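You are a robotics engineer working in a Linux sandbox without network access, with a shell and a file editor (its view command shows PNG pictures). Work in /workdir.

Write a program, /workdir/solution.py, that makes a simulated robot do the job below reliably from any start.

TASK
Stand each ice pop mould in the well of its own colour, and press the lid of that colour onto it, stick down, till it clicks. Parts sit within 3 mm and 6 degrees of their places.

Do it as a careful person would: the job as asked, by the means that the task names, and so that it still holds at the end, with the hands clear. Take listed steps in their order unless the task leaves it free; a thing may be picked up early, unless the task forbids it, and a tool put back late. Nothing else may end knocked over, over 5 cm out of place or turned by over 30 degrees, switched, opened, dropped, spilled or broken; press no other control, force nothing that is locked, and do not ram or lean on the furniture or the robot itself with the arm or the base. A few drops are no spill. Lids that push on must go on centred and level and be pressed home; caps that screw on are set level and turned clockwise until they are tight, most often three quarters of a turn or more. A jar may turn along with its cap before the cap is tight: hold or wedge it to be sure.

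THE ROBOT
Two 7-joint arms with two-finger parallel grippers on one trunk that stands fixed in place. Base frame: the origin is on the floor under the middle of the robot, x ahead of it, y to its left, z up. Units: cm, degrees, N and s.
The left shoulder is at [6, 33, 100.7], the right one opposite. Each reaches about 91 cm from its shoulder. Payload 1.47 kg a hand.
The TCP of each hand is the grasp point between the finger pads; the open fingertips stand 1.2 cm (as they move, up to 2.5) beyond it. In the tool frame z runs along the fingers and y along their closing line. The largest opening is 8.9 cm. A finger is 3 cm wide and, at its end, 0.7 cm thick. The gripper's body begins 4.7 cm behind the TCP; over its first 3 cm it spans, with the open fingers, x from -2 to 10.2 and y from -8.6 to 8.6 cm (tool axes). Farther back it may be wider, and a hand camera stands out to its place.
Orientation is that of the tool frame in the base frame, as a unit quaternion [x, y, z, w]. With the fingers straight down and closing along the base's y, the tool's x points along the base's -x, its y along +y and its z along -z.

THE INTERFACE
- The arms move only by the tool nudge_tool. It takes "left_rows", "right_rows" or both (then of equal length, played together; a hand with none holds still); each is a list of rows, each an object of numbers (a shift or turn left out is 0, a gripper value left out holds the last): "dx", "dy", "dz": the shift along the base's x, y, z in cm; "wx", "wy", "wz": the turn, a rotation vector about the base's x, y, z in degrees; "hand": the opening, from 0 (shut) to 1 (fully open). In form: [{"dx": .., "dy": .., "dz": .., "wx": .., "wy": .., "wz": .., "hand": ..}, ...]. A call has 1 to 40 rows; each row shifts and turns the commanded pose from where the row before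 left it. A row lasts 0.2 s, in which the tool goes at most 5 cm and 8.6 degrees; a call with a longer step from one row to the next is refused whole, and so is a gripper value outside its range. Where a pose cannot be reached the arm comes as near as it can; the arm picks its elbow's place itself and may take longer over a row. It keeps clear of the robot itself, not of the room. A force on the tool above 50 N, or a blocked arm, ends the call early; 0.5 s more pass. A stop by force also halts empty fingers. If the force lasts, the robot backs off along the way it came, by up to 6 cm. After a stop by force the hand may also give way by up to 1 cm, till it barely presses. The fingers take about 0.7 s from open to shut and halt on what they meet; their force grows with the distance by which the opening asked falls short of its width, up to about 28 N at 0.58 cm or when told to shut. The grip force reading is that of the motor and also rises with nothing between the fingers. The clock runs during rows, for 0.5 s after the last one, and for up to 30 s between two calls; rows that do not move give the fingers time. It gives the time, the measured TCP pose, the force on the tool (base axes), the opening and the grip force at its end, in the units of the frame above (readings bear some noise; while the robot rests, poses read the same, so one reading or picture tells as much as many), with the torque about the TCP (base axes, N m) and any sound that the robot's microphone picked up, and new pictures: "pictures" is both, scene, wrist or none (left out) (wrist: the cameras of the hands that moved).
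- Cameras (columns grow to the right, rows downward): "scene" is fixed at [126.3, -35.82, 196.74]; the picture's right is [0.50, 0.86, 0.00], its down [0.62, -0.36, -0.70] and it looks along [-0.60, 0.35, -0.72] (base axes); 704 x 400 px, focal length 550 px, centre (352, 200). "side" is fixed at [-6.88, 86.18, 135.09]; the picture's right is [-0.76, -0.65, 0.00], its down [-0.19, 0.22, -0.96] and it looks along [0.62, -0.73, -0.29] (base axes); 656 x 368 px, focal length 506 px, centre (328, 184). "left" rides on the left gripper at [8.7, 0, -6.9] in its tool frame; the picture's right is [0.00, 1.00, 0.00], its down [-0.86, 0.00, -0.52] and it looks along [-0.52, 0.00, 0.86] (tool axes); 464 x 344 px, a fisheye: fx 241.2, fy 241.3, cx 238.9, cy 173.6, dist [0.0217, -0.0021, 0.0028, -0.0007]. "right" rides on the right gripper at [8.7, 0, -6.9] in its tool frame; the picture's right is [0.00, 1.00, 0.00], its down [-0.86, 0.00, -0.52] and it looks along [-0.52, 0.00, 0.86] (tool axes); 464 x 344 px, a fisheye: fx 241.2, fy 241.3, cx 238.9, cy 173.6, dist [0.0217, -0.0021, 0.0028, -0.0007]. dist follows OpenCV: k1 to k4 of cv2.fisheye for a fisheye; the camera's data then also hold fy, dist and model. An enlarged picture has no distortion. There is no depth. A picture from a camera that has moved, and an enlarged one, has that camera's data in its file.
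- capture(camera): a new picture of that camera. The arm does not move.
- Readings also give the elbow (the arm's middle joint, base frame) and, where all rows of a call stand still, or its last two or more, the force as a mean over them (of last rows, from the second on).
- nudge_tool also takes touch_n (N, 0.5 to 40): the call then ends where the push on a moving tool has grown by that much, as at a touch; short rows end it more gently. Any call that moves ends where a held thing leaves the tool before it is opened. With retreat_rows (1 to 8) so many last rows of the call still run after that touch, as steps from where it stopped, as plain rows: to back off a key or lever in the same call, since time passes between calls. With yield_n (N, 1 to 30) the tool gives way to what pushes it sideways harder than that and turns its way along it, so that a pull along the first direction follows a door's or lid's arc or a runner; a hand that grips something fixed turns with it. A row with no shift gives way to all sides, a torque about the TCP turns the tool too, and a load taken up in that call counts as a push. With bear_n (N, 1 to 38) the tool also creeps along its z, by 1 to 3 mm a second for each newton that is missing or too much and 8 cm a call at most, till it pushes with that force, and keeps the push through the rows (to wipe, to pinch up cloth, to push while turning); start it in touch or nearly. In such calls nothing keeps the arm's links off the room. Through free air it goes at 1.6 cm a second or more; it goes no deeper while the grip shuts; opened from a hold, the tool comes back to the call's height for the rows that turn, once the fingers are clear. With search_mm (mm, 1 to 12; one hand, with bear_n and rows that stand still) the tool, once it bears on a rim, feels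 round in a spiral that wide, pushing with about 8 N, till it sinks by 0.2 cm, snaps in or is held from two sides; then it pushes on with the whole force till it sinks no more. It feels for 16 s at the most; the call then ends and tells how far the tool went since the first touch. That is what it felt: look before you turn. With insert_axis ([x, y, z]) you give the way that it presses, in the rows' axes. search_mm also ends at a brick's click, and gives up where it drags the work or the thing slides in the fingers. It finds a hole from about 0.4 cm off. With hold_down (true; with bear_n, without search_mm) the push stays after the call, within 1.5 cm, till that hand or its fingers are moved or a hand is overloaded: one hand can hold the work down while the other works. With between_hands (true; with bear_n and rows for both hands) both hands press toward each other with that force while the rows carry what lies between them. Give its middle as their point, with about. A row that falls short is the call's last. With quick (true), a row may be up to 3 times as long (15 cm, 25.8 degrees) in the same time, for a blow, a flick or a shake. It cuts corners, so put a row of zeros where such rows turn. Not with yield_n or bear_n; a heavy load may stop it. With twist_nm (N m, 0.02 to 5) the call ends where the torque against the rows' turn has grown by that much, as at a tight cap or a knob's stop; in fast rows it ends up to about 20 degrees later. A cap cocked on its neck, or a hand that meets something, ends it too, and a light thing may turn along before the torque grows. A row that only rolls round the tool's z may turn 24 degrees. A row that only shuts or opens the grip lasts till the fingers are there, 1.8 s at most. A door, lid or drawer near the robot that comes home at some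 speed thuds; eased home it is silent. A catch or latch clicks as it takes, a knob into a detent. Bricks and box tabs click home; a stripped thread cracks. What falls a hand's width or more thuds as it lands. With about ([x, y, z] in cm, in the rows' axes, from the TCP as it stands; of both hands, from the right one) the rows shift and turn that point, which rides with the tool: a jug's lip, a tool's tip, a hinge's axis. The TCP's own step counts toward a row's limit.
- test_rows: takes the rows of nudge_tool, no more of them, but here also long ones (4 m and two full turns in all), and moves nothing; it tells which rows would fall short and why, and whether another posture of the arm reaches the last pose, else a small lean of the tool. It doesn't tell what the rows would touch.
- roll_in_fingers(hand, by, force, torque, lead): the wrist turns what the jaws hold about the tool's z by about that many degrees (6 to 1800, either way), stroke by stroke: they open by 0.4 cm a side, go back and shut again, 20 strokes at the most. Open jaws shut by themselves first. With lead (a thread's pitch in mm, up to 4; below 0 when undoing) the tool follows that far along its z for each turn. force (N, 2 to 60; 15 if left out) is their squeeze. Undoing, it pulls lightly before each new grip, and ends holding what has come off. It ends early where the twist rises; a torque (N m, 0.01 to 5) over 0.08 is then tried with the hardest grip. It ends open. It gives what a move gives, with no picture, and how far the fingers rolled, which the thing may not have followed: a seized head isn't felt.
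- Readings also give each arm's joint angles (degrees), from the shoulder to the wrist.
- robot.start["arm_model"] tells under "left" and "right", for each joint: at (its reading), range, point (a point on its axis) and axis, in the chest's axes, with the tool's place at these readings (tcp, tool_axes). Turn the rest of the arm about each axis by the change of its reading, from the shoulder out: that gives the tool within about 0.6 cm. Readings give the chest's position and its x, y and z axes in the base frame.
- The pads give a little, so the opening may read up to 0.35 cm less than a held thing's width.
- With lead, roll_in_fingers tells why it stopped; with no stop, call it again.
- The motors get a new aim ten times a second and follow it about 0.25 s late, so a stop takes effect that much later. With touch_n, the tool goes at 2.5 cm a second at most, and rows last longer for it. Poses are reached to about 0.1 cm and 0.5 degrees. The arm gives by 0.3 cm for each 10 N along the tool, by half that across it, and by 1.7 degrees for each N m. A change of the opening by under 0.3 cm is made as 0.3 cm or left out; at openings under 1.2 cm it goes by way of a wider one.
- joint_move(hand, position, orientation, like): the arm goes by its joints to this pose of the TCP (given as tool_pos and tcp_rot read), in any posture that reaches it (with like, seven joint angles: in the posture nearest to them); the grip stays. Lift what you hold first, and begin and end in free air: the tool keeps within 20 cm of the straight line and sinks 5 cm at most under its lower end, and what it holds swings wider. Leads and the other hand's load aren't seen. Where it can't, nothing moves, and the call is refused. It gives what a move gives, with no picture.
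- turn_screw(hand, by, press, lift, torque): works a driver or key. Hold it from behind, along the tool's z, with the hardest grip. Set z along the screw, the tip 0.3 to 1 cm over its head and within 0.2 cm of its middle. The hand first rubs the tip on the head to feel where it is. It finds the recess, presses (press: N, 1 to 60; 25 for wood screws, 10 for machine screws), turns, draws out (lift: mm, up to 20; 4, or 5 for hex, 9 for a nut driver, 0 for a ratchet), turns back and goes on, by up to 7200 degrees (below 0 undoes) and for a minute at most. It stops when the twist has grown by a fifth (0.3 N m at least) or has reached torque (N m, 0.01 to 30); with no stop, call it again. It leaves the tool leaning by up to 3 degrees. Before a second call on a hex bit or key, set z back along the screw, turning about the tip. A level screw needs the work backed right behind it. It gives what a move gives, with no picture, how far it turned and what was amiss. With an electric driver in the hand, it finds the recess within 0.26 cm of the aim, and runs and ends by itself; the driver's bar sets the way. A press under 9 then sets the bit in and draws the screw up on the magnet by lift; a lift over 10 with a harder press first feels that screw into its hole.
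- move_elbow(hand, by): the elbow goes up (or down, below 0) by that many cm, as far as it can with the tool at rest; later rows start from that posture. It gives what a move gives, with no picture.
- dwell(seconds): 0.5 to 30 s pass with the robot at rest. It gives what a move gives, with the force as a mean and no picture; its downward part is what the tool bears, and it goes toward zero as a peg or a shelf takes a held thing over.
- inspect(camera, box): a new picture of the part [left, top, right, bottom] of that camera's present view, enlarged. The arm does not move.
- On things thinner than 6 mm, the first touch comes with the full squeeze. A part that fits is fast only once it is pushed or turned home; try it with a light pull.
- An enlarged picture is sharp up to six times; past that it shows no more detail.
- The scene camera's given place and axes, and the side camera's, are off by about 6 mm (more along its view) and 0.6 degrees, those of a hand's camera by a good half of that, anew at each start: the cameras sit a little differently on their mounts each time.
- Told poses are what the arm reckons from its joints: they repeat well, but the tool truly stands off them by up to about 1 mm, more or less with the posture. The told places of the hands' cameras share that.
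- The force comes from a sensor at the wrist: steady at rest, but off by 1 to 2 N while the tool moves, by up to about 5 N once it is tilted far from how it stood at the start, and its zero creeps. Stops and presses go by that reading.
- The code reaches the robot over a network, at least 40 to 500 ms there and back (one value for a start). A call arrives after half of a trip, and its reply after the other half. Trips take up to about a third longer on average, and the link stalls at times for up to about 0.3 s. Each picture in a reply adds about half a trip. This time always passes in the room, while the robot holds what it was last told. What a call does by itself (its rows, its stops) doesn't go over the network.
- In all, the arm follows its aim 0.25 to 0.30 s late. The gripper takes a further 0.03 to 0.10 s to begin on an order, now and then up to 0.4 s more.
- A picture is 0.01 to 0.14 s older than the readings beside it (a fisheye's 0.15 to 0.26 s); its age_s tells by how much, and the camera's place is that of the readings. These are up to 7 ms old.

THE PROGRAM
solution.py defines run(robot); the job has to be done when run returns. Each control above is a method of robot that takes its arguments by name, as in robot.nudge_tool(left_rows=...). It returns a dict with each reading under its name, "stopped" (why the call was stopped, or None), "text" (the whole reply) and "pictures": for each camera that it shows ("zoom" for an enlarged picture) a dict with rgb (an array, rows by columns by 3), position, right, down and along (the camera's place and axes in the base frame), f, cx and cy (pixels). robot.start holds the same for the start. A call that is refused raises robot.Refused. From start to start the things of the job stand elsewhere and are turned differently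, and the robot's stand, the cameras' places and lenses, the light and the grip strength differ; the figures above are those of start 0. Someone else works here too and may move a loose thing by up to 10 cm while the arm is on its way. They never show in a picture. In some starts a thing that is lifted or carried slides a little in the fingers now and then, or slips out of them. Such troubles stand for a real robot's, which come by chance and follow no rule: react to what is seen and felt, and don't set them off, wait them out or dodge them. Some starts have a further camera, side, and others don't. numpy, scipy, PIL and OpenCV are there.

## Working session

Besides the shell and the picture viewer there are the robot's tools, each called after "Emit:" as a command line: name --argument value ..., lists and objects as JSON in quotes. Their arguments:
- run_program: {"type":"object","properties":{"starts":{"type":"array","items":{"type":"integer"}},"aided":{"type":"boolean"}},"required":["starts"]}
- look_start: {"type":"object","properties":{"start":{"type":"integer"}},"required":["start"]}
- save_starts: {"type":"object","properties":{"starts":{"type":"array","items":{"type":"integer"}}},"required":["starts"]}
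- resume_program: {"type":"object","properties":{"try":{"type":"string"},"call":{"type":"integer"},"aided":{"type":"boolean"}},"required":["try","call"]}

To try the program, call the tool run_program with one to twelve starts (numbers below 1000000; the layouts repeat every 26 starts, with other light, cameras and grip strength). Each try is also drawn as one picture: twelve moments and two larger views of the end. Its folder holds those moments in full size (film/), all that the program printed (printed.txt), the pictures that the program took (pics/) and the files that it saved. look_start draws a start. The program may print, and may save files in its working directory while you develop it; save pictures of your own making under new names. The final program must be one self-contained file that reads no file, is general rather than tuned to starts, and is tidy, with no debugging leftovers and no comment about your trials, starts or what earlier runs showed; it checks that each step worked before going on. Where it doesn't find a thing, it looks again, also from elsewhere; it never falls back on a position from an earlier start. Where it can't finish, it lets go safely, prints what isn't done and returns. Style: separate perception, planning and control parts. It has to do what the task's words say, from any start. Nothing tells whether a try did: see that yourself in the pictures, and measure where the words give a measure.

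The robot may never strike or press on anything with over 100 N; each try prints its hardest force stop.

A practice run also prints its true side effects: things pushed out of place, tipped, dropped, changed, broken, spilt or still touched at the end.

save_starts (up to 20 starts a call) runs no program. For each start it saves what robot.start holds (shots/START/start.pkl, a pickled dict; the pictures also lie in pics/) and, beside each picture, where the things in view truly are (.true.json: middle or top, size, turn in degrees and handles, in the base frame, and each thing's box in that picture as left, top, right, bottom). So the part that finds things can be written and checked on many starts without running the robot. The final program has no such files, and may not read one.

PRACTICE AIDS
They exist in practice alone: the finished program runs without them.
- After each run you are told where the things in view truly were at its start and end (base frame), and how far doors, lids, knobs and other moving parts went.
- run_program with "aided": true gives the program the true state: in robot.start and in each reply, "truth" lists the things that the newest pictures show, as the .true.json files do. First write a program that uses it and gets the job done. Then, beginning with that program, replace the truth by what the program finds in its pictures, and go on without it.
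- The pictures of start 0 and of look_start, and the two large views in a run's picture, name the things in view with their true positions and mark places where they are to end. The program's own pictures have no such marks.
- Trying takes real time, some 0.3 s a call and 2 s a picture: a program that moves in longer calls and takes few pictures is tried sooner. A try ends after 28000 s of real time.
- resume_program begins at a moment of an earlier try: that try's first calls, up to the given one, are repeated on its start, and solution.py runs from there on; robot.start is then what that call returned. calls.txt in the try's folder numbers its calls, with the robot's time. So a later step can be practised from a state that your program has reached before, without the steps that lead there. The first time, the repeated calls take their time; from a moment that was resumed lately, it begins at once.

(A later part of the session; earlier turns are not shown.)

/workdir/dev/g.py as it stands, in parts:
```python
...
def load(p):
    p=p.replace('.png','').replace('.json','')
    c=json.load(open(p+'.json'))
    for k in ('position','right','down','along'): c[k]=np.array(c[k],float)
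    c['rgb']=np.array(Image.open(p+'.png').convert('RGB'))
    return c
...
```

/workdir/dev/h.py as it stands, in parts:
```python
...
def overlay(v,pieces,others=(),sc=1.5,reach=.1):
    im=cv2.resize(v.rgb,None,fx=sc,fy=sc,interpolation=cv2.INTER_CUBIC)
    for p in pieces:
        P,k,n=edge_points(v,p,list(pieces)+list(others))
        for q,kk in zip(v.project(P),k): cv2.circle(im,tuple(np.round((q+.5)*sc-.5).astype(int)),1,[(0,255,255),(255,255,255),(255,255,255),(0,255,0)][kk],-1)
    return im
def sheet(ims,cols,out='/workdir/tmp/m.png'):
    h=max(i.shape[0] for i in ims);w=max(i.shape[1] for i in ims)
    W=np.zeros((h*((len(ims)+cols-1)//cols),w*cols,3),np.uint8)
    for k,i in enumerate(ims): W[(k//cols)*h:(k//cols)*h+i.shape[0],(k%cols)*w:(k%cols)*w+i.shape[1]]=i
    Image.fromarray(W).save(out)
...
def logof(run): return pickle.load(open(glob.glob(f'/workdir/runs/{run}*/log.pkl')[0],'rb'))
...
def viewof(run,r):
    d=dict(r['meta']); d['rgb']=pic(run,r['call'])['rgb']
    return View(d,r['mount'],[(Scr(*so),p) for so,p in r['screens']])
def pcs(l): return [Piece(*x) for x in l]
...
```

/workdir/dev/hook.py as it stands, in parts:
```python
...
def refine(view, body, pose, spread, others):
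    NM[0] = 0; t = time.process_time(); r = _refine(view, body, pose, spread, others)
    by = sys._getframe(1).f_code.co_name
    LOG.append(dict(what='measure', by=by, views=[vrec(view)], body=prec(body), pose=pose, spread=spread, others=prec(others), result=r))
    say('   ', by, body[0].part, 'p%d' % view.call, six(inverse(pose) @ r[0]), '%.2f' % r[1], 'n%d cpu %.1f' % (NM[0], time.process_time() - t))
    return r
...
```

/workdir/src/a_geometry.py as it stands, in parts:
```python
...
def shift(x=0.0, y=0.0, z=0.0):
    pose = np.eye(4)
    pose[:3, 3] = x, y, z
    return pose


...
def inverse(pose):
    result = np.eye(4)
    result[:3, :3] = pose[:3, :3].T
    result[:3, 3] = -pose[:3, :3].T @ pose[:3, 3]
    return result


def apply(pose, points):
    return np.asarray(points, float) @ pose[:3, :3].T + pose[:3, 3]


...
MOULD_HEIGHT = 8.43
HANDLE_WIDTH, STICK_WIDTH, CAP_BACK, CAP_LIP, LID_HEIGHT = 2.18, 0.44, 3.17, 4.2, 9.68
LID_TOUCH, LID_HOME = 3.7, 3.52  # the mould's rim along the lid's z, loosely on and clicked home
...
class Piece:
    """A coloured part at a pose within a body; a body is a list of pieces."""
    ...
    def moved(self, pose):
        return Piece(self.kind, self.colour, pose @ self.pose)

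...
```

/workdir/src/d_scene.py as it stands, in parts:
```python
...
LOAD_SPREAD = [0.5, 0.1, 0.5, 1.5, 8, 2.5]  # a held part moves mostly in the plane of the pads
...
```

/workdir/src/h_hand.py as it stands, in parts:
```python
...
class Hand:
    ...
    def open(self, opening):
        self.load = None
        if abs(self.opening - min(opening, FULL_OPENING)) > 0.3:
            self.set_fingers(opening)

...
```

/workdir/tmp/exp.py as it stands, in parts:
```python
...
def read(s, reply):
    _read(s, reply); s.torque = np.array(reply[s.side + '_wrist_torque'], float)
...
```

```bash
cd /workdir; ls -la --time-style=full-iso runs/017*/solution.py runs/017*/printed.txt | awk '{print $7,$9}'; grep -v "^       (" runs/017_start2/printed.txt | cut -c1-200 | head -60; for s in 3 4 6 7 8; do echo == $s; grep -v "^       (" runs/017_start$s/printed.txt | grep -v "set_on\|PROBE" | cut -c1-180; done
```

```text
23:10:52.730937323 runs/017_start2/printed.txt
22:45:52.957803470 runs/017_start2/solution.py
22:53:10.066898483 runs/017_start3/printed.txt
22:45:24.222431623 runs/017_start3/solution.py
22:56:19.843658665 runs/017_start4/printed.txt
22:45:24.406331912 runs/017_start4/solution.py
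22:55:07.534902777 runs/017_start6/printed.txt
22:45:24.294503939 runs/017_start6/solution.py
22:55:46.628280135 runs/017_start7/printed.txt
22:45:24.222431623 runs/017_start7/solution.py
22:55:18.078903162 runs/017_start8/printed.txt
22:45:54.834338759 runs/017_start8/solution.py
  33.3 c20 calibrate [-0.02  0.23  0.12 -0.38 -0.43  0.21] [ 63.85   4.14  89.99  -0.    -0.04 120.98] 0.60 from [ 64.29   4.32  89.49   0.     0.   121.66]
  53.5 c31 calibrate [ 0.27 -0.2   0.04  0.11 -0.45  0.62] [ 63.9    3.97  90.01   0.07  -0.12 120.55] 0.54 from [ 63.75   4.07  90.23  -0.01  -0.04 121.38]
  53.5 c31 parts: missing [] seated [] cpu 5.4
  53.5 c31 PLAN ('mould', 'pink') Fetch  1.27 left 2.76 [ 53.94 -17.66  98.24] [ 0.84 -0.27  0.47] [ 0.45 -0.14 -0.88] [ 53.94 -17.66 110.24] [ 51.  27.   0.  67. -17.  62.  38.] cpu 2.6
  66.2 c34     measure_loose ('mould', 'pink') p15 [  0.91  -0.47  -0.03  -0.01  -0.01 -19.08] 0.38 n8 cpu 0.4
Setback: the pink mould isn't seen where it was.
  80.9 c43 parts: missing [] seated [] cpu 2.2
  80.9 c43 PLAN ('mould', 'pink') Fetch relay 3.68 right 4.1 [ 53.11 -19.16  96.88] [-0.3  -0.64 -0.71] [ 0.3   0.64 -0.71] [ 47.35 -20.86 108.88] [ -1. -26.   0. 134.  48.  60.  93.] cpu 12.8
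 103.1 c46     measure_loose ('mould', 'pink') p21 [  3.14   2.45  -2.64 -24.81  68.67  44.67] 0.13 n12 cpu 0.5
Setback: the pink mould isn't seen where it was.
 121.1 c56 parts: missing [] seated [] cpu 2.5
 121.1 c56 PLAN ('mould', 'pink') Fetch  1.14 left 2.76 [ 53.85 -17.22  98.15] [ 0.77 -0.43  0.47] [ 0.41 -0.23 -0.88] [ 49.71 -12.87 110.15] [ 49.  10.   0.  92. -12.  51.  25.] cpu 2.6
 132.8 c60     measure_loose ('mould', 'pink') p27 [ 0.18 -0.31  0.01  0.    0.   -7.5 ] 0.42 n7 cpu 0.2
 139.1 c62    feel left 0.00 off [ 0.02  0.03 -0.06 -0.18 -0.02 -0.15]
Setback: the fingers shut to 0.4 cm on the pink mould.
 159.5 c74 parts: missing [] seated [] cpu 1.3
 159.5 c74 PLAN ('lid', 'pink') Fetch  2.75 left 0.44 [73.71 40.41 98.64] [0.83 0.49 0.26] [ 0.22  0.13 -0.97] [ 67.75  39.76 110.5 ] [-4. 19.  0. 75. -7. 73. 28.] cpu 0.7
 167.6 c78     measure_loose ('lid', 'pink') p33 [-0.63 -0.94 -0.06 -0.23 -0.1  -3.31] 0.36 n8 cpu 0.6
Setback: the pink lid isn't seen where it was.
 181.5 c87 parts: missing [] seated [] cpu 0.9
 181.5 c87 PLAN ('lid', 'pink') Fetch  1.20 right 0.44 [ 54.13 -17.65  98.49] [-0.78  0.63 -0.  ] [ 0. -0. -1.] [ 54.13 -17.65 110.49] [  18.    6.    0.   87.   -0.   87. -123.] cpu 1.2
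 187.7 c90     measure_loose ('lid', 'pink') p39 [ 0.08  0.    0.04 -0.03 -0.14  1.44] 0.87 n1 cpu 0.1
 194.4 c92    feel left 0.00 off [ 0.01 -0.03  0.03  0.24  0.06  0.06]
 195.5 c93    grip 0.43 of 0.44 [ 0.1  0.  -0.2]
 197.3 c94 PLAN ('lid', 'pink') Handover  1.14 2.18 [-0.47  0.    0.88] [ 58.    -7.82 115.51] [-0.    0.91 -0.42] [   4.    9.    0.   97.   67.   80. -102.] cpu 0.3
 197.3 c94    via 1
 204.2 c98     measure_load ('lid', 'pink') p40 [-0.24  0.09 -0.06 -1.19  2.44 -0.35] 0.55 n7 cpu 0.6
 209.3 c100    feel left 0.00 off [ 0.01  0.06  0.02  0.12 -0.01  0.05]
 210.4 c101    grip 1.99 of 2.18 [-2.5  1.3 -0.6]
 216.0 c104 PLAN ('lid', 'pink') Visit  0.39 [ 71.35   8.54 102.75] [ 0.45 -0.76  0.47] [ 0.24 -0.4  -0.88] [ 65.73  10.65 111.44] [ 14.  16.   0.  81.  21.  64. -51.] cpu 0.2
 216.0 c104 REFUSED joint_move it found no way there; nothing moved
 216.0 c104    POSTURE left [  4.9  15.7   6.7 102.9  88.7  77.6  60.9] [  4.9  15.7   6.7 102.9  88.7  77.6  60.9] [array([ 14.3 ,  15.99,   0.  ,  80.88,  21.49,  64.19, -51.15])]
 216.0 c104    via 1
 220.8 c108     measure_load ('lid', 'pink') p42 [ 0.05  0.13  0.32 -0.51 -2.36  0.47] 0.51 n7 cpu 0.4
 220.8 c109     measure_seated ('mould', 'pink') p43 [ 0.2   0.65 -0.   -0.06 -0.07 -0.44] 0.35 n6 cpu 0.2
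Setback: the pink mould isn't seen in its well.
 233.4 c117 parts: missing [('lid', 'red')] seated [] cpu 1.6
 250.4 c125 parts: missing [('lid', 'red')] seated [] cpu 4.6
 250.4 c125 PLAN ('lid', 'pink') Visit  0.38 [ 71.48   8.57 103.03] [ 0.44 -0.74  0.5 ] [ 0.26 -0.43 -0.86] [ 61.17  12.41 111.72] [ 13.   4.   0.  96.  25.  60. -55.] cpu 0.2
 259.0 c128     measure_load ('lid', 'pink') p53 [ 0.02  0.01 -0.01 -0.27 -0.35  0.13] 0.53 n7 cpu 0.5
 259.0 c129     measure_seated ('mould', 'pink') p54 [ 1.18  1.35 -0.01  0.05  0.04  0.57] 0.42 n6 cpu 0.3
 259.0 c129 PLAN ('lid', 'pink') Visit  0.34 [ 71.48   8.58 103.02] [ 0.44 -0.74  0.51] [ 0.27 -0.43 -0.86] [ 61.17  12.42 111.71] [ 13.   4.   0.  97.  25.  59. -55.] cpu 0.2
 259.0 c131     measure_load ('lid', 'pink') p56 [-0.01 -0.    0.   -0.07  0.17  0.23] 0.55 n7 cpu 0.5
 259.0 c132     measure_seated ('mould', 'pink') p57 [ 1.18  1.36 -0.    0.01  0.05  0.7 ] 0.42 n6 cpu 0.3
 259.0 c132 PLAN ('lid', 'pink') Visit  0.34 [ 71.48   8.57 103.02] [ 0.44 -0.74  0.51] [ 0.27 -0.43 -0.86] [ 61.17  12.42 111.71] [ 14.   4.   0.  97.  25.  59. -54.] cpu 0.2
 259.0 c134     measure_load ('lid', 'pink') p59 [-0.01 -0.    0.01 -0.1  -0.12 -0.05] 0.57 n7 cpu 0.4
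 259.0 c135     measure_seated ('mould', 'pink') p60 [ 1.18  1.36 -0.   -0.01  0.06  0.73] 0.43 n6 cpu 0.3
 259.0 c135 PLAN ('lid', 'pink') Visit  0.34 [ 71.48   8.57 103.03] [ 0.44 -0.74  0.51] [ 0.27 -0.43 -0.86] [ 61.17  12.42 111.72] [ 14.   4.   0.  97.  25.  59. -54.] cpu 0.2
 259.0 c137     measure_load ('lid', 'pink') p62 [ 0.02  0.   -0.    0.06 -0.31  0.25] 0.55 n7 cpu 0.5
 259.0 c138     measure_seated ('mould', 'pink') p63 [ 1.18  1.35 -0.    0.02  0.05  0.73] 0.43 n6 cpu 0.3
 259.0 c138 PLAN ('lid', 'pink') Visit  0.34 [ 71.47   8.58 103.02] [ 0.45 -0.73  0.51] [ 0.27 -0.44 -0.86] [ 61.17  12.43 111.71] [ 13.   4.   0.  97.  25.  58. -55.] cpu 0.2
 268.1 c141     measure_load ('lid', 'pink') p65 [-0.02 -0.    0.   -0.08  0.35 -0.16] 0.56 n7 cpu 0.5
 268.1 c142     measure_seated ('mould', 'pink') p66 [ 1.18  1.35 -0.01  0.07  0.07  0.59] 0.43 n6 cpu 0.3
 268.1 c142 PLAN ('lid', 'pink') Visit  0.34 [ 71.48   8.57 103.03] [ 0.45 -0.74  0.51] [ 0.27 -0.43 -0.86] [ 61.17  12.42 111.72] [ 14.   4.   0.  97.  25.  59. -54.] cpu 0.2
 268.1 c144     measure_load ('lid', 'pink') p68 [ 0.01 -0.   -0.   -0.07 -0.18  0.19] 0.55 n7 cpu 0.6
 268.1 c145     measure_seated ('mould', 'pink') p69 [ 1.17  1.35 -0.01  0.07  0.04  0.87] 0.42 n6 cpu 0.3
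 268.1 c145 PLAN ('lid', 'pink') Visit  0.34 [ 71.47   8.57 103.03] [ 0.45 -0.73  0.51] [ 0.27 -0.43 -0.86] [ 61.17  12.42 111.72] [ 14.   4.   0.  97.  25.  58. -54.] cpu 0.2
 268.1 c147     measure_load ('lid', 'pink') p71 [-0.   -0.    0.   -0.07  0.3   0.13] 0.56 n7 cpu 0.6
 268.1 c148     measure_seated ('mould', 'pink') p72 [ 1.18  1.35 -0.01  0.06  0.06  0.69] 0.43 n6 cpu 0.3
 268.1 c148 PLAN ('lid', 'pink') Visit  0.34 [ 71.47   8.57 103.03] [ 0.45 -0.74  0.51] [ 0.27 -0.43 -0.86] [ 61.17  12.42 111.72] [ 14.   4.   0.  97.  24.  59. -54.] cpu 0.2
== 3
  33.4 c20 calibrate [-0.07 -0.32  0.1  -0.04  0.18  0.  ] [55.71  7.2  89.93 -0.01  0.05 -9.52] 0.60 from [55.68  7.1  90.24  0.    0.   -9.76]
  53.9 c31 calibrate [-0.2   0.19  0.46  0.04 -0.16 -0.05] [55.76  7.17 89.99 -0.06  0.12 -9.31] 0.65 from [55.79  7.19 89.87 -0.01  0.05 -9.12]
  53.9 c31 parts: missing [] seated [] cpu 5.1
  53.9 c31 PLAN ('mould', 'pink') Fetch  0.57 left 2.76 [65.6  32.98 98.22] [0.02 0.97 0.26] [ 0.01  0.26 -0.97] [ 65.6   32.98 110.22] [  6.  29.   0.  57. -15.  95.  94.] cpu 1.5
  64.4 c34     measure_loose ('mould', 'pink') p15 [-0.22 -0.21 -0.03 -0.08 -0.04 16.73] 0.92 n1 cpu 0.1
  64.4 c34 PLAN ('mould', 'pink') Fetch  0.41 left 2.76 [65.38 32.78 98.2 ] [-0.26  0.96 -0.  ] [ 0. -0. -1.] [ 65.38  32.78 110.23] [  0.  28.   0.  57.   0.  95. 105.] cpu 1.3
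  67.8 c37     measure_loose ('mould', 'pink') p17 [ 0.    0.01 -0.02 -0.02 -0.02  0.11] 0.90 n1 cpu 0.1
  72.8 c39    feel left 0.00 off [-0.02 -0.01 -0.07  0.16 -0.41  0.03]
  74.1 c40    grip 2.74 of 2.76 [0.2 0.  0.3]
  75.9 c41 PLAN ('mould', 'pink') Visit  0.27 [54.35 -1.51 99.26] [ 0.99 -0.16 -0.  ] [-0. -0. -1.] [ 54.35  -1.51 110.23] [35. 28.  0. 57.  0. 95. 26.] cpu 0.0
  78.3 c44     measure_load ('mould', 'pink') p19 [ 0.04  0.01 -0.15  0.88 -0.05 -0.  ] 0.72 n1 cpu 0.0
  78.3 c45     measure_rack ('well', 'pink') p20 [-0.01  0.02  0.    0.    0.    0.02] 0.62 n5 cpu 0.7
  84.8 c47    feel left 0.51 off [0.   0.02 0.51 0.39 0.29 0.23]
  87.7 c50     measure_seated ('mould', 'pink') p21 [ 0.05  0.08  0.02  0.13 -0.32  0.3 ] 0.97 n1 cpu 0.1
  87.7 c50 PLAN ('lid', 'pink') Fetch  0.75 right 0.44 [ 54.88 -17.99  98.62] [ 0.95 -0.33 -0.  ] [-0.  0. -1.] [ 54.88 -17.99 110.63] [17.  7.  0. 85. -0. 87. 36.] cpu 1.7
  94.5 c54     measure_loose ('lid', 'pink') p23 [-0.06 -0.12 -0.09  0.06  0.07 -0.62] 0.74 n1 cpu 0.1
  99.9 c56    feel left 0.00 off [-0.05  0.02 -0.05 -0.15  0.06  0.11]
 101.2 c57    grip 0.43 of 0.44 [0.4 0.  0.2]
 102.9 c58 PLAN ('lid', 'pink') Handover  0.74 2.18 [0. 0. 1.] [ 58.    -8.63 112.  ] [-0.  1.  0.] [ -0.  15.   0. 108.  90.  90.  13.] cpu 0.7
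 102.9 c58    via 1
 109.8 c62     measure_load ('lid', 'pink') p24 [-0.04 -0.08 -0.14 -0.13  0.26  0.33] 0.63 n7 cpu 0.6
 115.5 c64    feel left 0.00 off [-0.02 -0.05 -0.04  0.02  0.    0.11]
 116.8 c65    grip 1.94 of 2.18 [ 0.  -0.5  0.2]
 121.9 c68 PLAN ('lid', 'pink') Visit  0.39 [ 54.35  -1.48 102.47] [ 0.99 -0.16 -0.  ] [-0. -0. -1.] [ 49.47   2.   111.16] [35. 13.  0. 77.  0. 90. 26.] cpu 0.6
 125.3 c71     measure_load ('lid', 'pink') p26 [ 0.05  0.   -0.04  0.16  0.08 -0.05] 0.74 n1 cpu 0.1
 125.3 c72     measure_seated ('mould', 'pink') p27 [ 0.06  0.04 -0.03  0.27 -0.23  0.25] 0.97 n1 cpu 0.0
 132.4 c79    feel left 0.00 off [ 0.01  0.1  -0.05 -0.03  0.04 -0.21]
 175.6 c116   ! nudge_tool ['heard: snap'] None
== 4
  32.4 c20 calibrate [ 0.25  0.3   0.43  0.18 -0.01  0.14] [ 52.24   1.05  90.07   0.12   0.05 -16.35] 0.59 from [ 52.32   1.08  90.15   0.     0.   -17.29]
  54.6 c31 calibrate [-0.04  0.31 -0.31  0.04 -0.01  0.25] [ 52.27   1.1   90.05   0.06   0.1  -16.51] 0.65 from [ 52.35   1.02  89.77   0.12   0.05 -16.35]
  54.6 c31 parts: missing [] seated [] cpu 6.1
  54.6 c31 PLAN ('mould', 'pink') Fetch  0.13 right 2.76 [ 59.29 -37.48  98.28] [ 1.    0.02 -0.  ] [-0. -0. -1.] [ 59.29 -37.48 110.28] [-5. 12.  0. 79. -0. 88. -6.] cpu 1.1
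  68.0 c35     measure_loose ('mould', 'pink') p15 [ 1.83 -0.29 -0.   -0.   -0.   -9.98] 0.38 n8 cpu 0.4
Setback: the pink mould isn't seen where it was.
  85.0 c45 parts: missing [('mould', 'pink')] seated [] cpu 3.3
 112.4 c59 parts: missing [] seated [] cpu 7.2
 112.4 c59 PLAN ('mould', 'pink') Fetch  0.37 left 2.76 [51.88 31.64 98.02] [ 0.21  0.98 -0.  ] [-0. -0. -1.] [ 51.88  31.64 110.02] [ 2. -3.  0. 99. -0. 85. 79.] cpu 0.8
 129.3 c63     measure_loose ('mould', 'pink') p27 [ 0.04 -0.28  0.13 -0.14  0.05 -4.79] 0.94 n1 cpu 0.0
 134.5 c65    feel left 0.00 off [ 0.03 -0.01 -0.03  0.18 -0.31 -0.36]
 135.8 c66    grip 2.75 of 2.76 [0.  0.  0.3]
 137.5 c67 PLAN ('mould', 'pink') Visit  0.21 [49.75 -7.28 99.05] [ 0.96 -0.29 -0.  ] [-0.  0. -1.] [ 49.75  -7.28 110.03] [43. 28.  0. 57.  0. 95. 26.] cpu 0.0
 139.4 c70     measure_load ('mould', 'pink') p29 [ 0.09  0.05 -0.18  0.29 -0.54  0.82] 0.71 n1 cpu 0.0
 139.4 c71     measure_rack ('well', 'pink') p30 [ 0.06 -0.05  0.08  0.01  0.    0.01] 0.58 n5 cpu 0.6
 145.9 c73    feel left 0.65 off [-0.   -0.03  0.65  0.16 -0.19 -0.11]
 148.9 c76     measure_seated ('mould', 'pink') p31 [-0.03  0.01  0.1  -0.09  0.19  0.16] 0.96 n1 cpu 0.0
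 148.9 c76 PLAN ('lid', 'pink') Fetch  0.78 right 0.44 [ 59.68 -37.68  98.42] [ 0.99 -0.11 -0.  ] [-0.  0. -1.] [ 59.68 -37.68 110.5 ] [-5. 13.  0. 78. -0. 89.  1.] cpu 1.0
 155.2 c80     measure_loose ('lid', 'pink') p33 [-0.05 -0.14  0.15  0.03 -0.05 -4.06] 0.76 n1 cpu 0.1
 161.7 c82    feel left 0.00 off [ 0.02  0.06 -0.1  -0.27 -0.04 -0.5 ]
 162.8 c83    grip 0.45 of 0.44 [ 0.2 -0.2  0.8]
 164.5 c84 PLAN ('lid', 'pink') Handover  0.78 2.18 [0. 0. 1.] [ 58.    -8.63 111.87] [-0.  1. -0.] [ -0.  15.   0. 108.  90.  90. -32.] cpu 0.7
 164.5 c84    via 1
 171.7 c88     measure_load ('lid', 'pink') p34 [ 0.05 -0.07 -0.25 -0.26 -0.4  -0.1 ] 0.69 n7 cpu 0.7
 176.9 c90    feel left 0.00 off [-0.06 -0.05 -0.09 -0.14  0.1   0.25]
 178.2 c91    grip 1.98 of 2.18 [ 0.3 -1.4  1.9]
 183.2 c94 PLAN ('lid', 'pink') Visit  0.40 [ 49.8   -7.35 102.32] [ 0.96 -0.29 -0.  ] [-0.  0. -1.] [ 45.39  -3.28 111.03] [43. 13.  0. 77.  0. 90. 26.] cpu 0.5
 186.6 c97     measure_load ('lid', 'pink') p36 [ 0.06  0.04  0.03  0.13 -0.28  0.56] 0.76 n1 cpu 0.1
 186.6 c98     measure_seated ('mould', 'pink') p37 [-0.03 -0.02  0.07 -0.06  0.01  0.06] 0.95 n1 cpu 0.0
 194.2 c105    feel left 0.00 off [-0.   -0.01 -0.14  0.07  0.14 -0.26]
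 258.5 c157   ! nudge_tool ['heard: snap'] None
== 6
  32.5 c20 calibrate [-0.22 -0.1  -0.09  0.48  0.24 -0.3 ] [  52.68    3.49   89.96   -0.07    0.07 -153.15] 0.64 from [  52.44    3.47   90.45   -0.     -0.   -153.3 ]
  51.9 c31 calibrate [ 0.2   0.01 -1.06  0.12 -0.31  0.18] [  52.73    3.4    89.98   -0.11    0.23 -153.56] 0.67 from [  52.73    3.39   89.81   -0.07    0.07 -153.55]
  51.9 c31 parts: missing [] seated [] cpu 5.4
  51.9 c31 PLAN ('mould', 'pink') Fetch  0.31 left 2.76 [49.57 18.65 98.21] [ 1.    0.05 -0.  ] [-0. -0. -1.] [ 49.57  18.65 110.21] [18. -3.  0. 99.  0. 85. 21.] cpu 2.9
  64.2 c34     measure_loose ('mould', 'pink') p15 [ 0.14  0.02  0.03  0.08  0.02 -1.27] 0.90 n1 cpu 0.0
  69.0 c36    feel left 0.00 off [-0.01  0.02 -0.06  0.15 -0.14 -0.1 ]
  70.5 c37    grip 2.73 of 2.76 [-0.3  0.   0.4]
  72.2 c38 PLAN ('mould', 'pink') Visit  0.06 [48.83 11.25 99.27] [ 0.9   0.45 -0.  ] [-0.  0. -1.] [ 48.83  11.25 110.22] [27.  1.  0. 94. -0. 86. 53.] cpu 0.0
  73.7 c41     measure_load ('mould', 'pink') p17 [ 0.12  0.04 -0.22  0.35 -0.47 -0.03] 0.69 n7 cpu 0.3
  73.7 c42     measure_rack ('well', 'pink') p18 [-0.01  0.07 -0.01 -0.    0.   -0.04] 0.65 n5 cpu 0.7
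  80.3 c44    feel left 0.64 off [ 0.03  0.02  0.63 -0.13 -0.15 -0.02]
  82.9 c47     measure_seated ('mould', 'pink') p19 [ 0.02  0.08 -0.01 -0.02  0.25 -0.17] 0.96 n1 cpu 0.1
  82.9 c47 PLAN ('lid', 'pink') Fetch  0.66 right 0.44 [ 49.04 -42.85  98.61] [ 0.84 -0.55 -0.  ] [-0.  0. -1.] [ 49.04 -42.85 110.6 ] [-13.  -7.   0. 102.   0.  85.  20.] cpu 1.8
  89.4 c51     measure_loose ('lid', 'pink') p21 [ 0.02  0.06 -0.03  0.17  0.06  3.19] 0.76 n1 cpu 0.1
  94.6 c53    feel left 0.00 off [ 0.02  0.05 -0.11 -0.11  0.16 -0.16]
  95.8 c54    grip 0.44 of 0.44 [-0.6 -0.3  2.7]
  97.5 c55 PLAN ('lid', 'pink') Handover  0.67 2.18 [0. 0. 1.] [ 55.67  -8.63 111.97] [-0.  1.  0.] [ -0.  10.   0. 113.  90.  90.  12.] cpu 0.8
  97.5 c55    via 1
 105.1 c59     measure_load ('lid', 'pink') p22 [ 0.05 -0.04 -0.07 -0.07  0.54  0.58] 0.69 n7 cpu 0.7
 110.0 c61    feel left 0.00 off [ 0.   -0.03 -0.06  0.3   0.04  0.21]
 111.3 c62    grip 1.99 of 2.18 [-0.8  0.3  0. ]
 116.8 c65 PLAN ('lid', 'pink') Visit  0.34 [ 48.88  11.19 102.46] [ 0.9   0.44 -0.  ] [-0.  0. -1.] [ 43.53  13.91 111.13] [ 27. -10.   0. 104.  -0.  86.  53.] cpu 0.8
 120.4 c68     measure_load ('lid', 'pink') p24 [ 0.04  0.04 -0.14  0.13  0.28  0.29] 0.76 n1 cpu 0.1
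 120.4 c69     measure_seated ('mould', 'pink') p25 [ 0.04  0.1  -0.04 -0.29  0.17 -0.06] 0.97 n1 cpu 0.0
 127.1 c76    feel left 0.00 off [-0.01 -0.01 -0.08  0.05  0.01  0.08]
== 7
  31.2 c20 calibrate [ 0.24  0.23 -0.26  0.07 -0.43 -0.  ] [ 55.95 -12.24  89.92  -0.08   0.04 -11.85] 0.65 from [ 55.98 -12.19  89.7    0.     0.   -11.7 ]
  51.5 c31 calibrate [ 0.25  0.16  0.15  0.26 -0.14 -0.2 ] [ 55.85 -12.24  90.    -0.03   0.1  -11.76] 0.64 from [ 55.89 -12.15  90.07  -0.08   0.04 -12.25]
  51.5 c31 parts: missing [('lid', 'red')] seated [] cpu 5.1
  78.5 c44 parts: missing [('lid', 'red')] seated [] cpu 2.2
  78.5 c44 PLAN ('mould', 'pink') Fetch  1.02 left 2.76 [56.28 15.01 98.23] [ 0.7  -0.54  0.47] [ 0.37 -0.29 -0.88] [ 56.28  15.01 110.19] [ 16.  -9.   0. 114.  13.  49. -27.] cpu 
  88.9 c48     measure_loose ('mould', 'pink') p21 [-0.03  0.02  0.01 -0.04  0.05  5.45] 0.93 n1 cpu 0.1
  93.9 c50    feel left 0.00 off [-0.03  0.01 -0.02 -0.02  0.02 -0.29]
  95.1 c51    grip 2.75 of 2.76 [-0.3 -0.2 -0.2]
  96.7 c52 PLAN ('mould', 'pink') Visit  0.36 [ 54.15 -20.88  99.22] [ 0.87 -0.18  0.47] [ 0.46 -0.09 -0.88] [ 50.15 -16.4  110.19] [ 54.  21.   0.  76. -21.  63.  49.] cpu 0.0
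  99.6 c55     measure_load ('mould', 'pink') p23 [ 0.09 -0.05 -0.05 -0.25  0.01 -0.61] 0.76 n1 cpu 0.0
  99.6 c56     measure_rack ('well', 'pink') p24 [-0.09  0.03  0.01  0.   -0.   -0.3 ] 0.62 n5 cpu 0.7
 106.5 c58    feel left 0.56 off [-0.01  0.    0.56  0.08 -0.25 -0.09]
 109.4 c61     measure_seated ('mould', 'pink') p25 [ 0.01  0.01  0.05 -0.07 -0.13 -0.21] 0.97 n1 cpu 0.0
 109.4 c61 PLAN ('lid', 'pink') Fetch  1.31 right 0.44 [ 53.82 -43.86  98.63] [ 0.83 -0.55 -0.  ] [-0.  0. -1.] [ 53.82 -43.86 110.6 ] [-13.   3.   0.  91.  -0.  86.  21.] cpu 1.6
 115.7 c65     measure_loose ('lid', 'pink') p27 [ 0.01 -0.13 -0.09  0.08  0.06  2.4 ] 0.79 n1 cpu 0.1
 121.3 c67    feel left 0.00 off [ 0.06  0.   -0.06  0.07  0.02  0.05]
 122.5 c68    grip 0.44 of 0.44 [-0.1  0.1  0. ]
 124.1 c69 PLAN ('lid', 'pink') Handover  1.36 2.18 [-0.47  0.    0.88] [ 58.    -8.63 111.97] [-0.  1.  0.] [ -0.  15.   0. 108.  90.  90.  13.] cpu 0.6
 124.1 c69    via 1
 130.4 c73     measure_load ('lid', 'pink') p28 [-0.17  0.01 -0.07 -0.47 -0.    0.07] 0.71 n8 cpu 0.7
 135.3 c75    feel left 0.00 off [ 0.02  0.05  0.03 -0.14  0.12  0.14]
 136.5 c76    grip 1.99 of 2.18 [-0.1 -0.4  0.3]
 141.1 c79 PLAN ('lid', 'pink') Visit  0.53 [ 54.03 -20.81 102.85] [ 0.87 -0.18  0.47] [ 0.46 -0.1  -0.88] [ 50.03 -16.34 111.55] [ 54.  21.   0.  74. -20.  65.  48.] cpu 0.5
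 144.5 c82     measure_load ('lid', 'pink') p30 [-0.05 -0.04  0.17  0.01  0.06 -0.08] 0.67 n7 cpu 0.5
 144.5 c83     measure_seated ('mould', 'pink') p31 [-0.03 -0.01  0.03 -0.12 -0.03 -0.2 ] 0.97 n1 cpu 0.0
 151.0 c90    feel left 0.00 off [-0.1  -0.04  0.   -0.01 -0.06  0.2 ]
== 8
  30.8 c20 calibrate [ 0.12  0.28 -0.35  0.55 -0.55 -0.29] [ 62.71  -1.84  90.06   0.09   0.21 141.91] 0.57 from [ 62.75  -1.81  90.15   0.     0.   142.34]
  49.6 c31 calibrate [ 0.43  0.21 -0.3  -0.08  0.03 -0.16] [ 62.85  -1.77  90.05   0.04   0.14 141.8 ] 0.69 from [ 63.15  -1.42  90.     0.09   0.21 141.91]
  49.6 c31 parts: missing [] seated [] cpu 4.5
  49.6 c31 PLAN ('mould', 'pink') Fetch  0.78 left 2.76 [57.82 18.07 98.28] [0.53 0.81 0.26] [ 0.14  0.22 -0.97] [ 57.82  18.07 110.28] [ 23.  10.   0.  85. -15.  83.  80.] cpu 1.8
  59.5 c34     measure_loose ('mould', 'pink') p15 [ 0.04 -0.11  0.01 -0.05 -0.03  0.55] 0.88 n1 cpu 0.1
  64.5 c36    feel left 0.00 off [ 0.    0.05 -0.07 -0.13  0.02  0.08]
  65.8 c37    grip 2.76 of 2.76 [-0.1  0.   0.2]
  67.4 c38 PLAN ('mould', 'pink') Visit  0.40 [68.31  5.16 99.29] [ 0.76 -0.6   0.26] [ 0.2  -0.16 -0.97] [ 62.83   7.61 110.28] [ 23.  18.   0.  76.   4.  71. -16.] cpu 0.0
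  70.2 c41     measure_load ('mould', 'pink') p17 [-0.03  0.01 -0.14 -0.23 -0.45 -0.07] 0.81 n1 cpu 0.0
  70.2 c42     measure_rack ('well', 'pink') p18 [-0.   -0.03  0.02 -0.   -0.    0.07] 0.62 n5 cpu 0.8
  76.8 c44    feel left 0.52 off [-0.02 -0.02  0.51  0.25 -0.13  0.42]
  79.8 c47     measure_seated ('mould', 'pink') p19 [-0.08 -0.11  0.08 -0.16 -0.03  0.45] 0.96 n1 cpu 0.0
  79.8 c47 PLAN ('lid', 'pink') Fetch  0.99 right 0.44 [ 54.33 -31.88  98.68] [ 0.89 -0.45 -0.  ] [-0.  0. -1.] [ 54.33 -31.88 110.69] [ 1.  2.  0. 92.  0. 86. 28.] cpu 1.4
  85.9 c51     measure_loose ('lid', 'pink') p21 [ 0.02  0.21 -0.    0.1  -0.1   4.63] 0.76 n1 cpu 0.1
  92.0 c53    feel left 0.00 off [ 0.   -0.01 -0.05  0.14  0.17  0.06]
  93.2 c54    grip 0.43 of 0.44 [0.1 0.2 0. ]
  94.9 c55 PLAN ('lid', 'pink') Handover  0.98 2.18 [-0.26  0.    0.97] [ 58.    -8.63 112.06] [-0.  1.  0.] [ -0.  14.   0. 108.  90.  90.  13.] cpu 0.4
  94.9 c55    via 1
 101.3 c59     measure_load ('lid', 'pink') p22 [-0.   -0.14  0.11  0.    0.41 -0.08] 0.64 n7 cpu 0.6
 106.2 c61    feel left 0.00 off [-0.03 -0.05 -0.01 -0.38  0.05  0.08]
 107.2 c62    grip 1.99 of 2.18 [-0.6 -0.3 -0.7]
 112.8 c65 PLAN ('lid', 'pink') Visit  0.50 [ 68.32   5.19 102.81] [ 0.76 -0.6   0.26] [ 0.2  -0.16 -0.97] [ 62.84   7.64 111.53] [ 23.  18.   0.  74.   4.  74. -16.] cpu 0.3
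 116.1 c68     measure_load ('lid', 'pink') p24 [-0.05  0.02  0.19  0.44  0.69  0.09] 0.64 n7 cpu 0.5
 116.1 c69     measure_seated ('mould', 'pink') p25 [-0.06 -0.09  0.03 -0.1   0.02  0.44] 0.97 n1 cpu 0.0
 123.4 c76    feel left 0.00 off [-0.04 -0.03  0.04  0.13  0.06  0.17]
```

```bash
cd /workdir
cat > tmp/a.py <<'EOF'
exec(open('/workdir/dev/h.py').read())
ims=[]
true={3:(-.22,.1),4:(.07,-.02),6:(-.08,.13),7:(-.07,-.03),8:(.1,-.19)}
for s in (3,4,6,7,8):
    run=f'017_start{s}'; L=logof(run)
    print('start',s,'true',true[s])
    for r in L:
        if r['what']!='shots': continue
        v1,v2=[viewof(run,v) for v in r['views']]
        tool=r['tool']; load=Piece('lid','pink',r['load']); others=pcs(r['others'])
        lid0=r['work']@r['load']
        mould=[p for p in others if p.part==('mould','pink')][0]
        rest=[p for p in others if p is not mould]
        for nm,v in (('v1',v1),('v2',v2)):
            pose,sh=refine(v,[load],tool,LOAD_SPREAD,others)
            lid=pose@load.pose
            frame=mould.pose@shift(z=MOULD_HEIGHT); body=[mould.moved(inverse(frame))]
            f,sm=refine(v,body,frame,[0.4, 0.4, 0.08, 1.0, 1.0, 3],rest+[Piece('lid','pink',lid)])
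            # shift of the tool needed, in the planned lid's frame
            dl=lid0[:3,:3].T@(apply(lid,[0,0,CAP_LIP])-apply(tool@r['load'],[0,0,CAP_LIP]))
            dm=lid0[:3,:3].T@(f[:3,3]-apply(lid0,[0,0,LID_TOUCH]))
            print('  ',r['tag'],nm,'lid',dl,'%.2f'%sh,'mould',dm,'%.2f'%sm,'=> centre',(dm-dl)[:2],' err',(dm-dl)[:2]-true[s])
        if s in (3,7): ims.append(cv2.resize(overlay(v2,[Piece('lid','pink',lid),body[0].moved(f)],rest),(500,500)))
sheet(ims,3)
EOF
python tmp/a.py
```

```text
start 3 true (-0.22, 0.1)
   near v1 lid [ 0.01  0.   -0.01] 0.74 mould [-0.03 -0.02 -0.04] 0.95 => centre [-0.04 -0.02]  err [ 0.18 -0.12]
   near v2 lid [-0.17  0.01  0.35] 0.75 mould [-0.02 -0.02 -0.04] 0.93 => centre [ 0.15 -0.02]  err [ 0.37 -0.12]
   mid v1 lid [ 0.07 -0.   -0.06] 0.76 mould [-0.02 -0.03 -0.04] 0.80 => centre [-0.08 -0.03]  err [ 0.14 -0.13]
   mid v2 lid [ 0.1  -0.   -0.16] 0.75 mould [-0.01 -0.03 -0.04] 0.84 => centre [-0.11 -0.02]  err [ 0.11 -0.12]
   low v1 lid [ 0.08 -0.01 -0.07] 0.68 mould [ 0.03 -0.04 -0.03] 0.00 => centre [-0.05 -0.03]  err [ 0.17 -0.13]
   low v2 lid [ 0.11 -0.01 -0.16] 0.65 mould [-0.   -0.03 -0.03] 0.00 => centre [-0.11 -0.02]  err [ 0.11 -0.12]
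start 4 true (0.07, -0.02)
   near v1 lid [ 0.    0.   -0.01] 0.78 mould [-0.04 -0.04  0.03] 0.91 => centre [-0.04 -0.04]  err [-0.11 -0.02]
   near v2 lid [-0.06 -0.    0.12] 0.78 mould [-0.03 -0.04  0.03] 0.94 => centre [ 0.04 -0.03]  err [-0.03 -0.01]
   mid v1 lid [ 0.06 -0.01 -0.05] 0.69 mould [-0.05 -0.07  0.05] 0.69 => centre [-0.1  -0.06]  err [-0.17 -0.04]
   mid v2 lid [ 0.1  -0.01 -0.18] 0.78 mould [-0.05 -0.06  0.05] 0.82 => centre [-0.14 -0.05]  err [-0.21 -0.03]
   low v1 lid [ 0.07 -0.   -0.05] 0.67 mould [ 0.05 -0.06  0.07] 0.00 => centre [-0.02 -0.05]  err [-0.09 -0.03]
   low v2 lid [ 0.09 -0.01 -0.16] 0.67 mould [ 0.04 -0.06  0.07] 0.00 => centre [-0.05 -0.05]  err [-0.12 -0.03]
start 6 true (-0.08, 0.13)
   near v1 lid [ 0.   -0.   -0.01] 0.78 mould [-0.01  0.02 -0.06] 0.96 => centre [-0.01  0.02]  err [ 0.07 -0.11]
   near v2 lid [0.03 0.   0.04] 0.74 mould [-0.03  0.02 -0.06] 0.93 => centre [-0.06  0.01]  err [ 0.02 -0.12]
   mid v1 lid [-0.04  0.02 -0.03] 0.72 mould [-0.04  0.   -0.05] 0.80 => centre [ 0.   -0.02]  err [ 0.08 -0.15]
   mid v2 lid [-0.09  0.   -0.16] 0.67 mould [-0.05 -0.01 -0.06] 0.82 => centre [ 0.04 -0.01]  err [ 0.12 -0.14]
   low v1 lid [-0.06  0.01 -0.04] 0.62 mould [-0.06  0.01 -0.04] 0.00 => centre [0. 0.]  err [ 0.08 -0.13]
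   low v2 lid [-0.09  0.   -0.15] 0.61 mould [-0.13 -0.01 -0.04] 0.00 => centre [-0.04 -0.02]  err [ 0.04 -0.15]
start 7 true (-0.07, -0.03)
   near v1 lid [-0.04 -0.    0.01] 0.60 mould [-0.66 -0.08  0.04] 0.00 => centre [-0.62 -0.08]  err [-0.55 -0.05]
   near v2 lid [-0.05 -0.01 -0.01] 0.61 mould [0.37 0.41 0.03] 0.00 => centre [0.42 0.42]  err [0.49 0.45]
   mid v1 lid [-0.01  0.02 -0.04] 0.67 mould [-0.26  0.05  0.03] 0.00 => centre [-0.24  0.03]  err [-0.17  0.06]
   mid v2 lid [-0.01  0.01 -0.04] 0.66 mould [-0.27  0.05  0.03] 0.00 => centre [-0.25  0.04]  err [-0.18  0.07]
   low v1 lid [-0.02  0.03 -0.04] 0.66 mould [-0.28 -0.02  0.03] 0.00 => centre [-0.26 -0.05]  err [-0.19 -0.02]
   low v2 lid [-0.02  0.01 -0.05] 0.67 mould [-0.29 -0.03  0.03] 0.00 => centre [-0.27 -0.05]  err [-0.2  -0.02]
start 8 true (0.1, -0.19)
   near v1 lid [-0.01 -0.   -0.01] 0.70 mould [ 0.02 -0.03  0.03] 0.94 => centre [ 0.03 -0.03]  err [-0.07  0.16]
   near v2 lid [0.01 0.   0.11] 0.67 mould [ 0.02 -0.03  0.02] 0.96 => centre [ 0.   -0.03]  err [-0.1   0.16]
   mid v1 lid [-0.06 -0.   -0.07] 0.70 mould [ 0.03 -0.03  0.03] 0.00 => centre [ 0.1  -0.03]  err [-0.    0.16]
   mid v2 lid [-0.07 -0.01 -0.12] 0.64 mould [ 0.04 -0.03  0.03] 0.00 => centre [ 0.11 -0.02]  err [0.01 0.17]
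   low v1 lid [-0.06 -0.01 -0.07] 0.71 mould [ 0.   -0.04  0.03] 0.00 => centre [ 0.06 -0.03]  err [-0.04  0.16]
   low v2 lid [-0.08 -0.   -0.2 ] 0.66 mould [-0.47 -0.1   0.03] 0.00 => centre [-0.39 -0.1 ]  err [-0.49  0.09]
```

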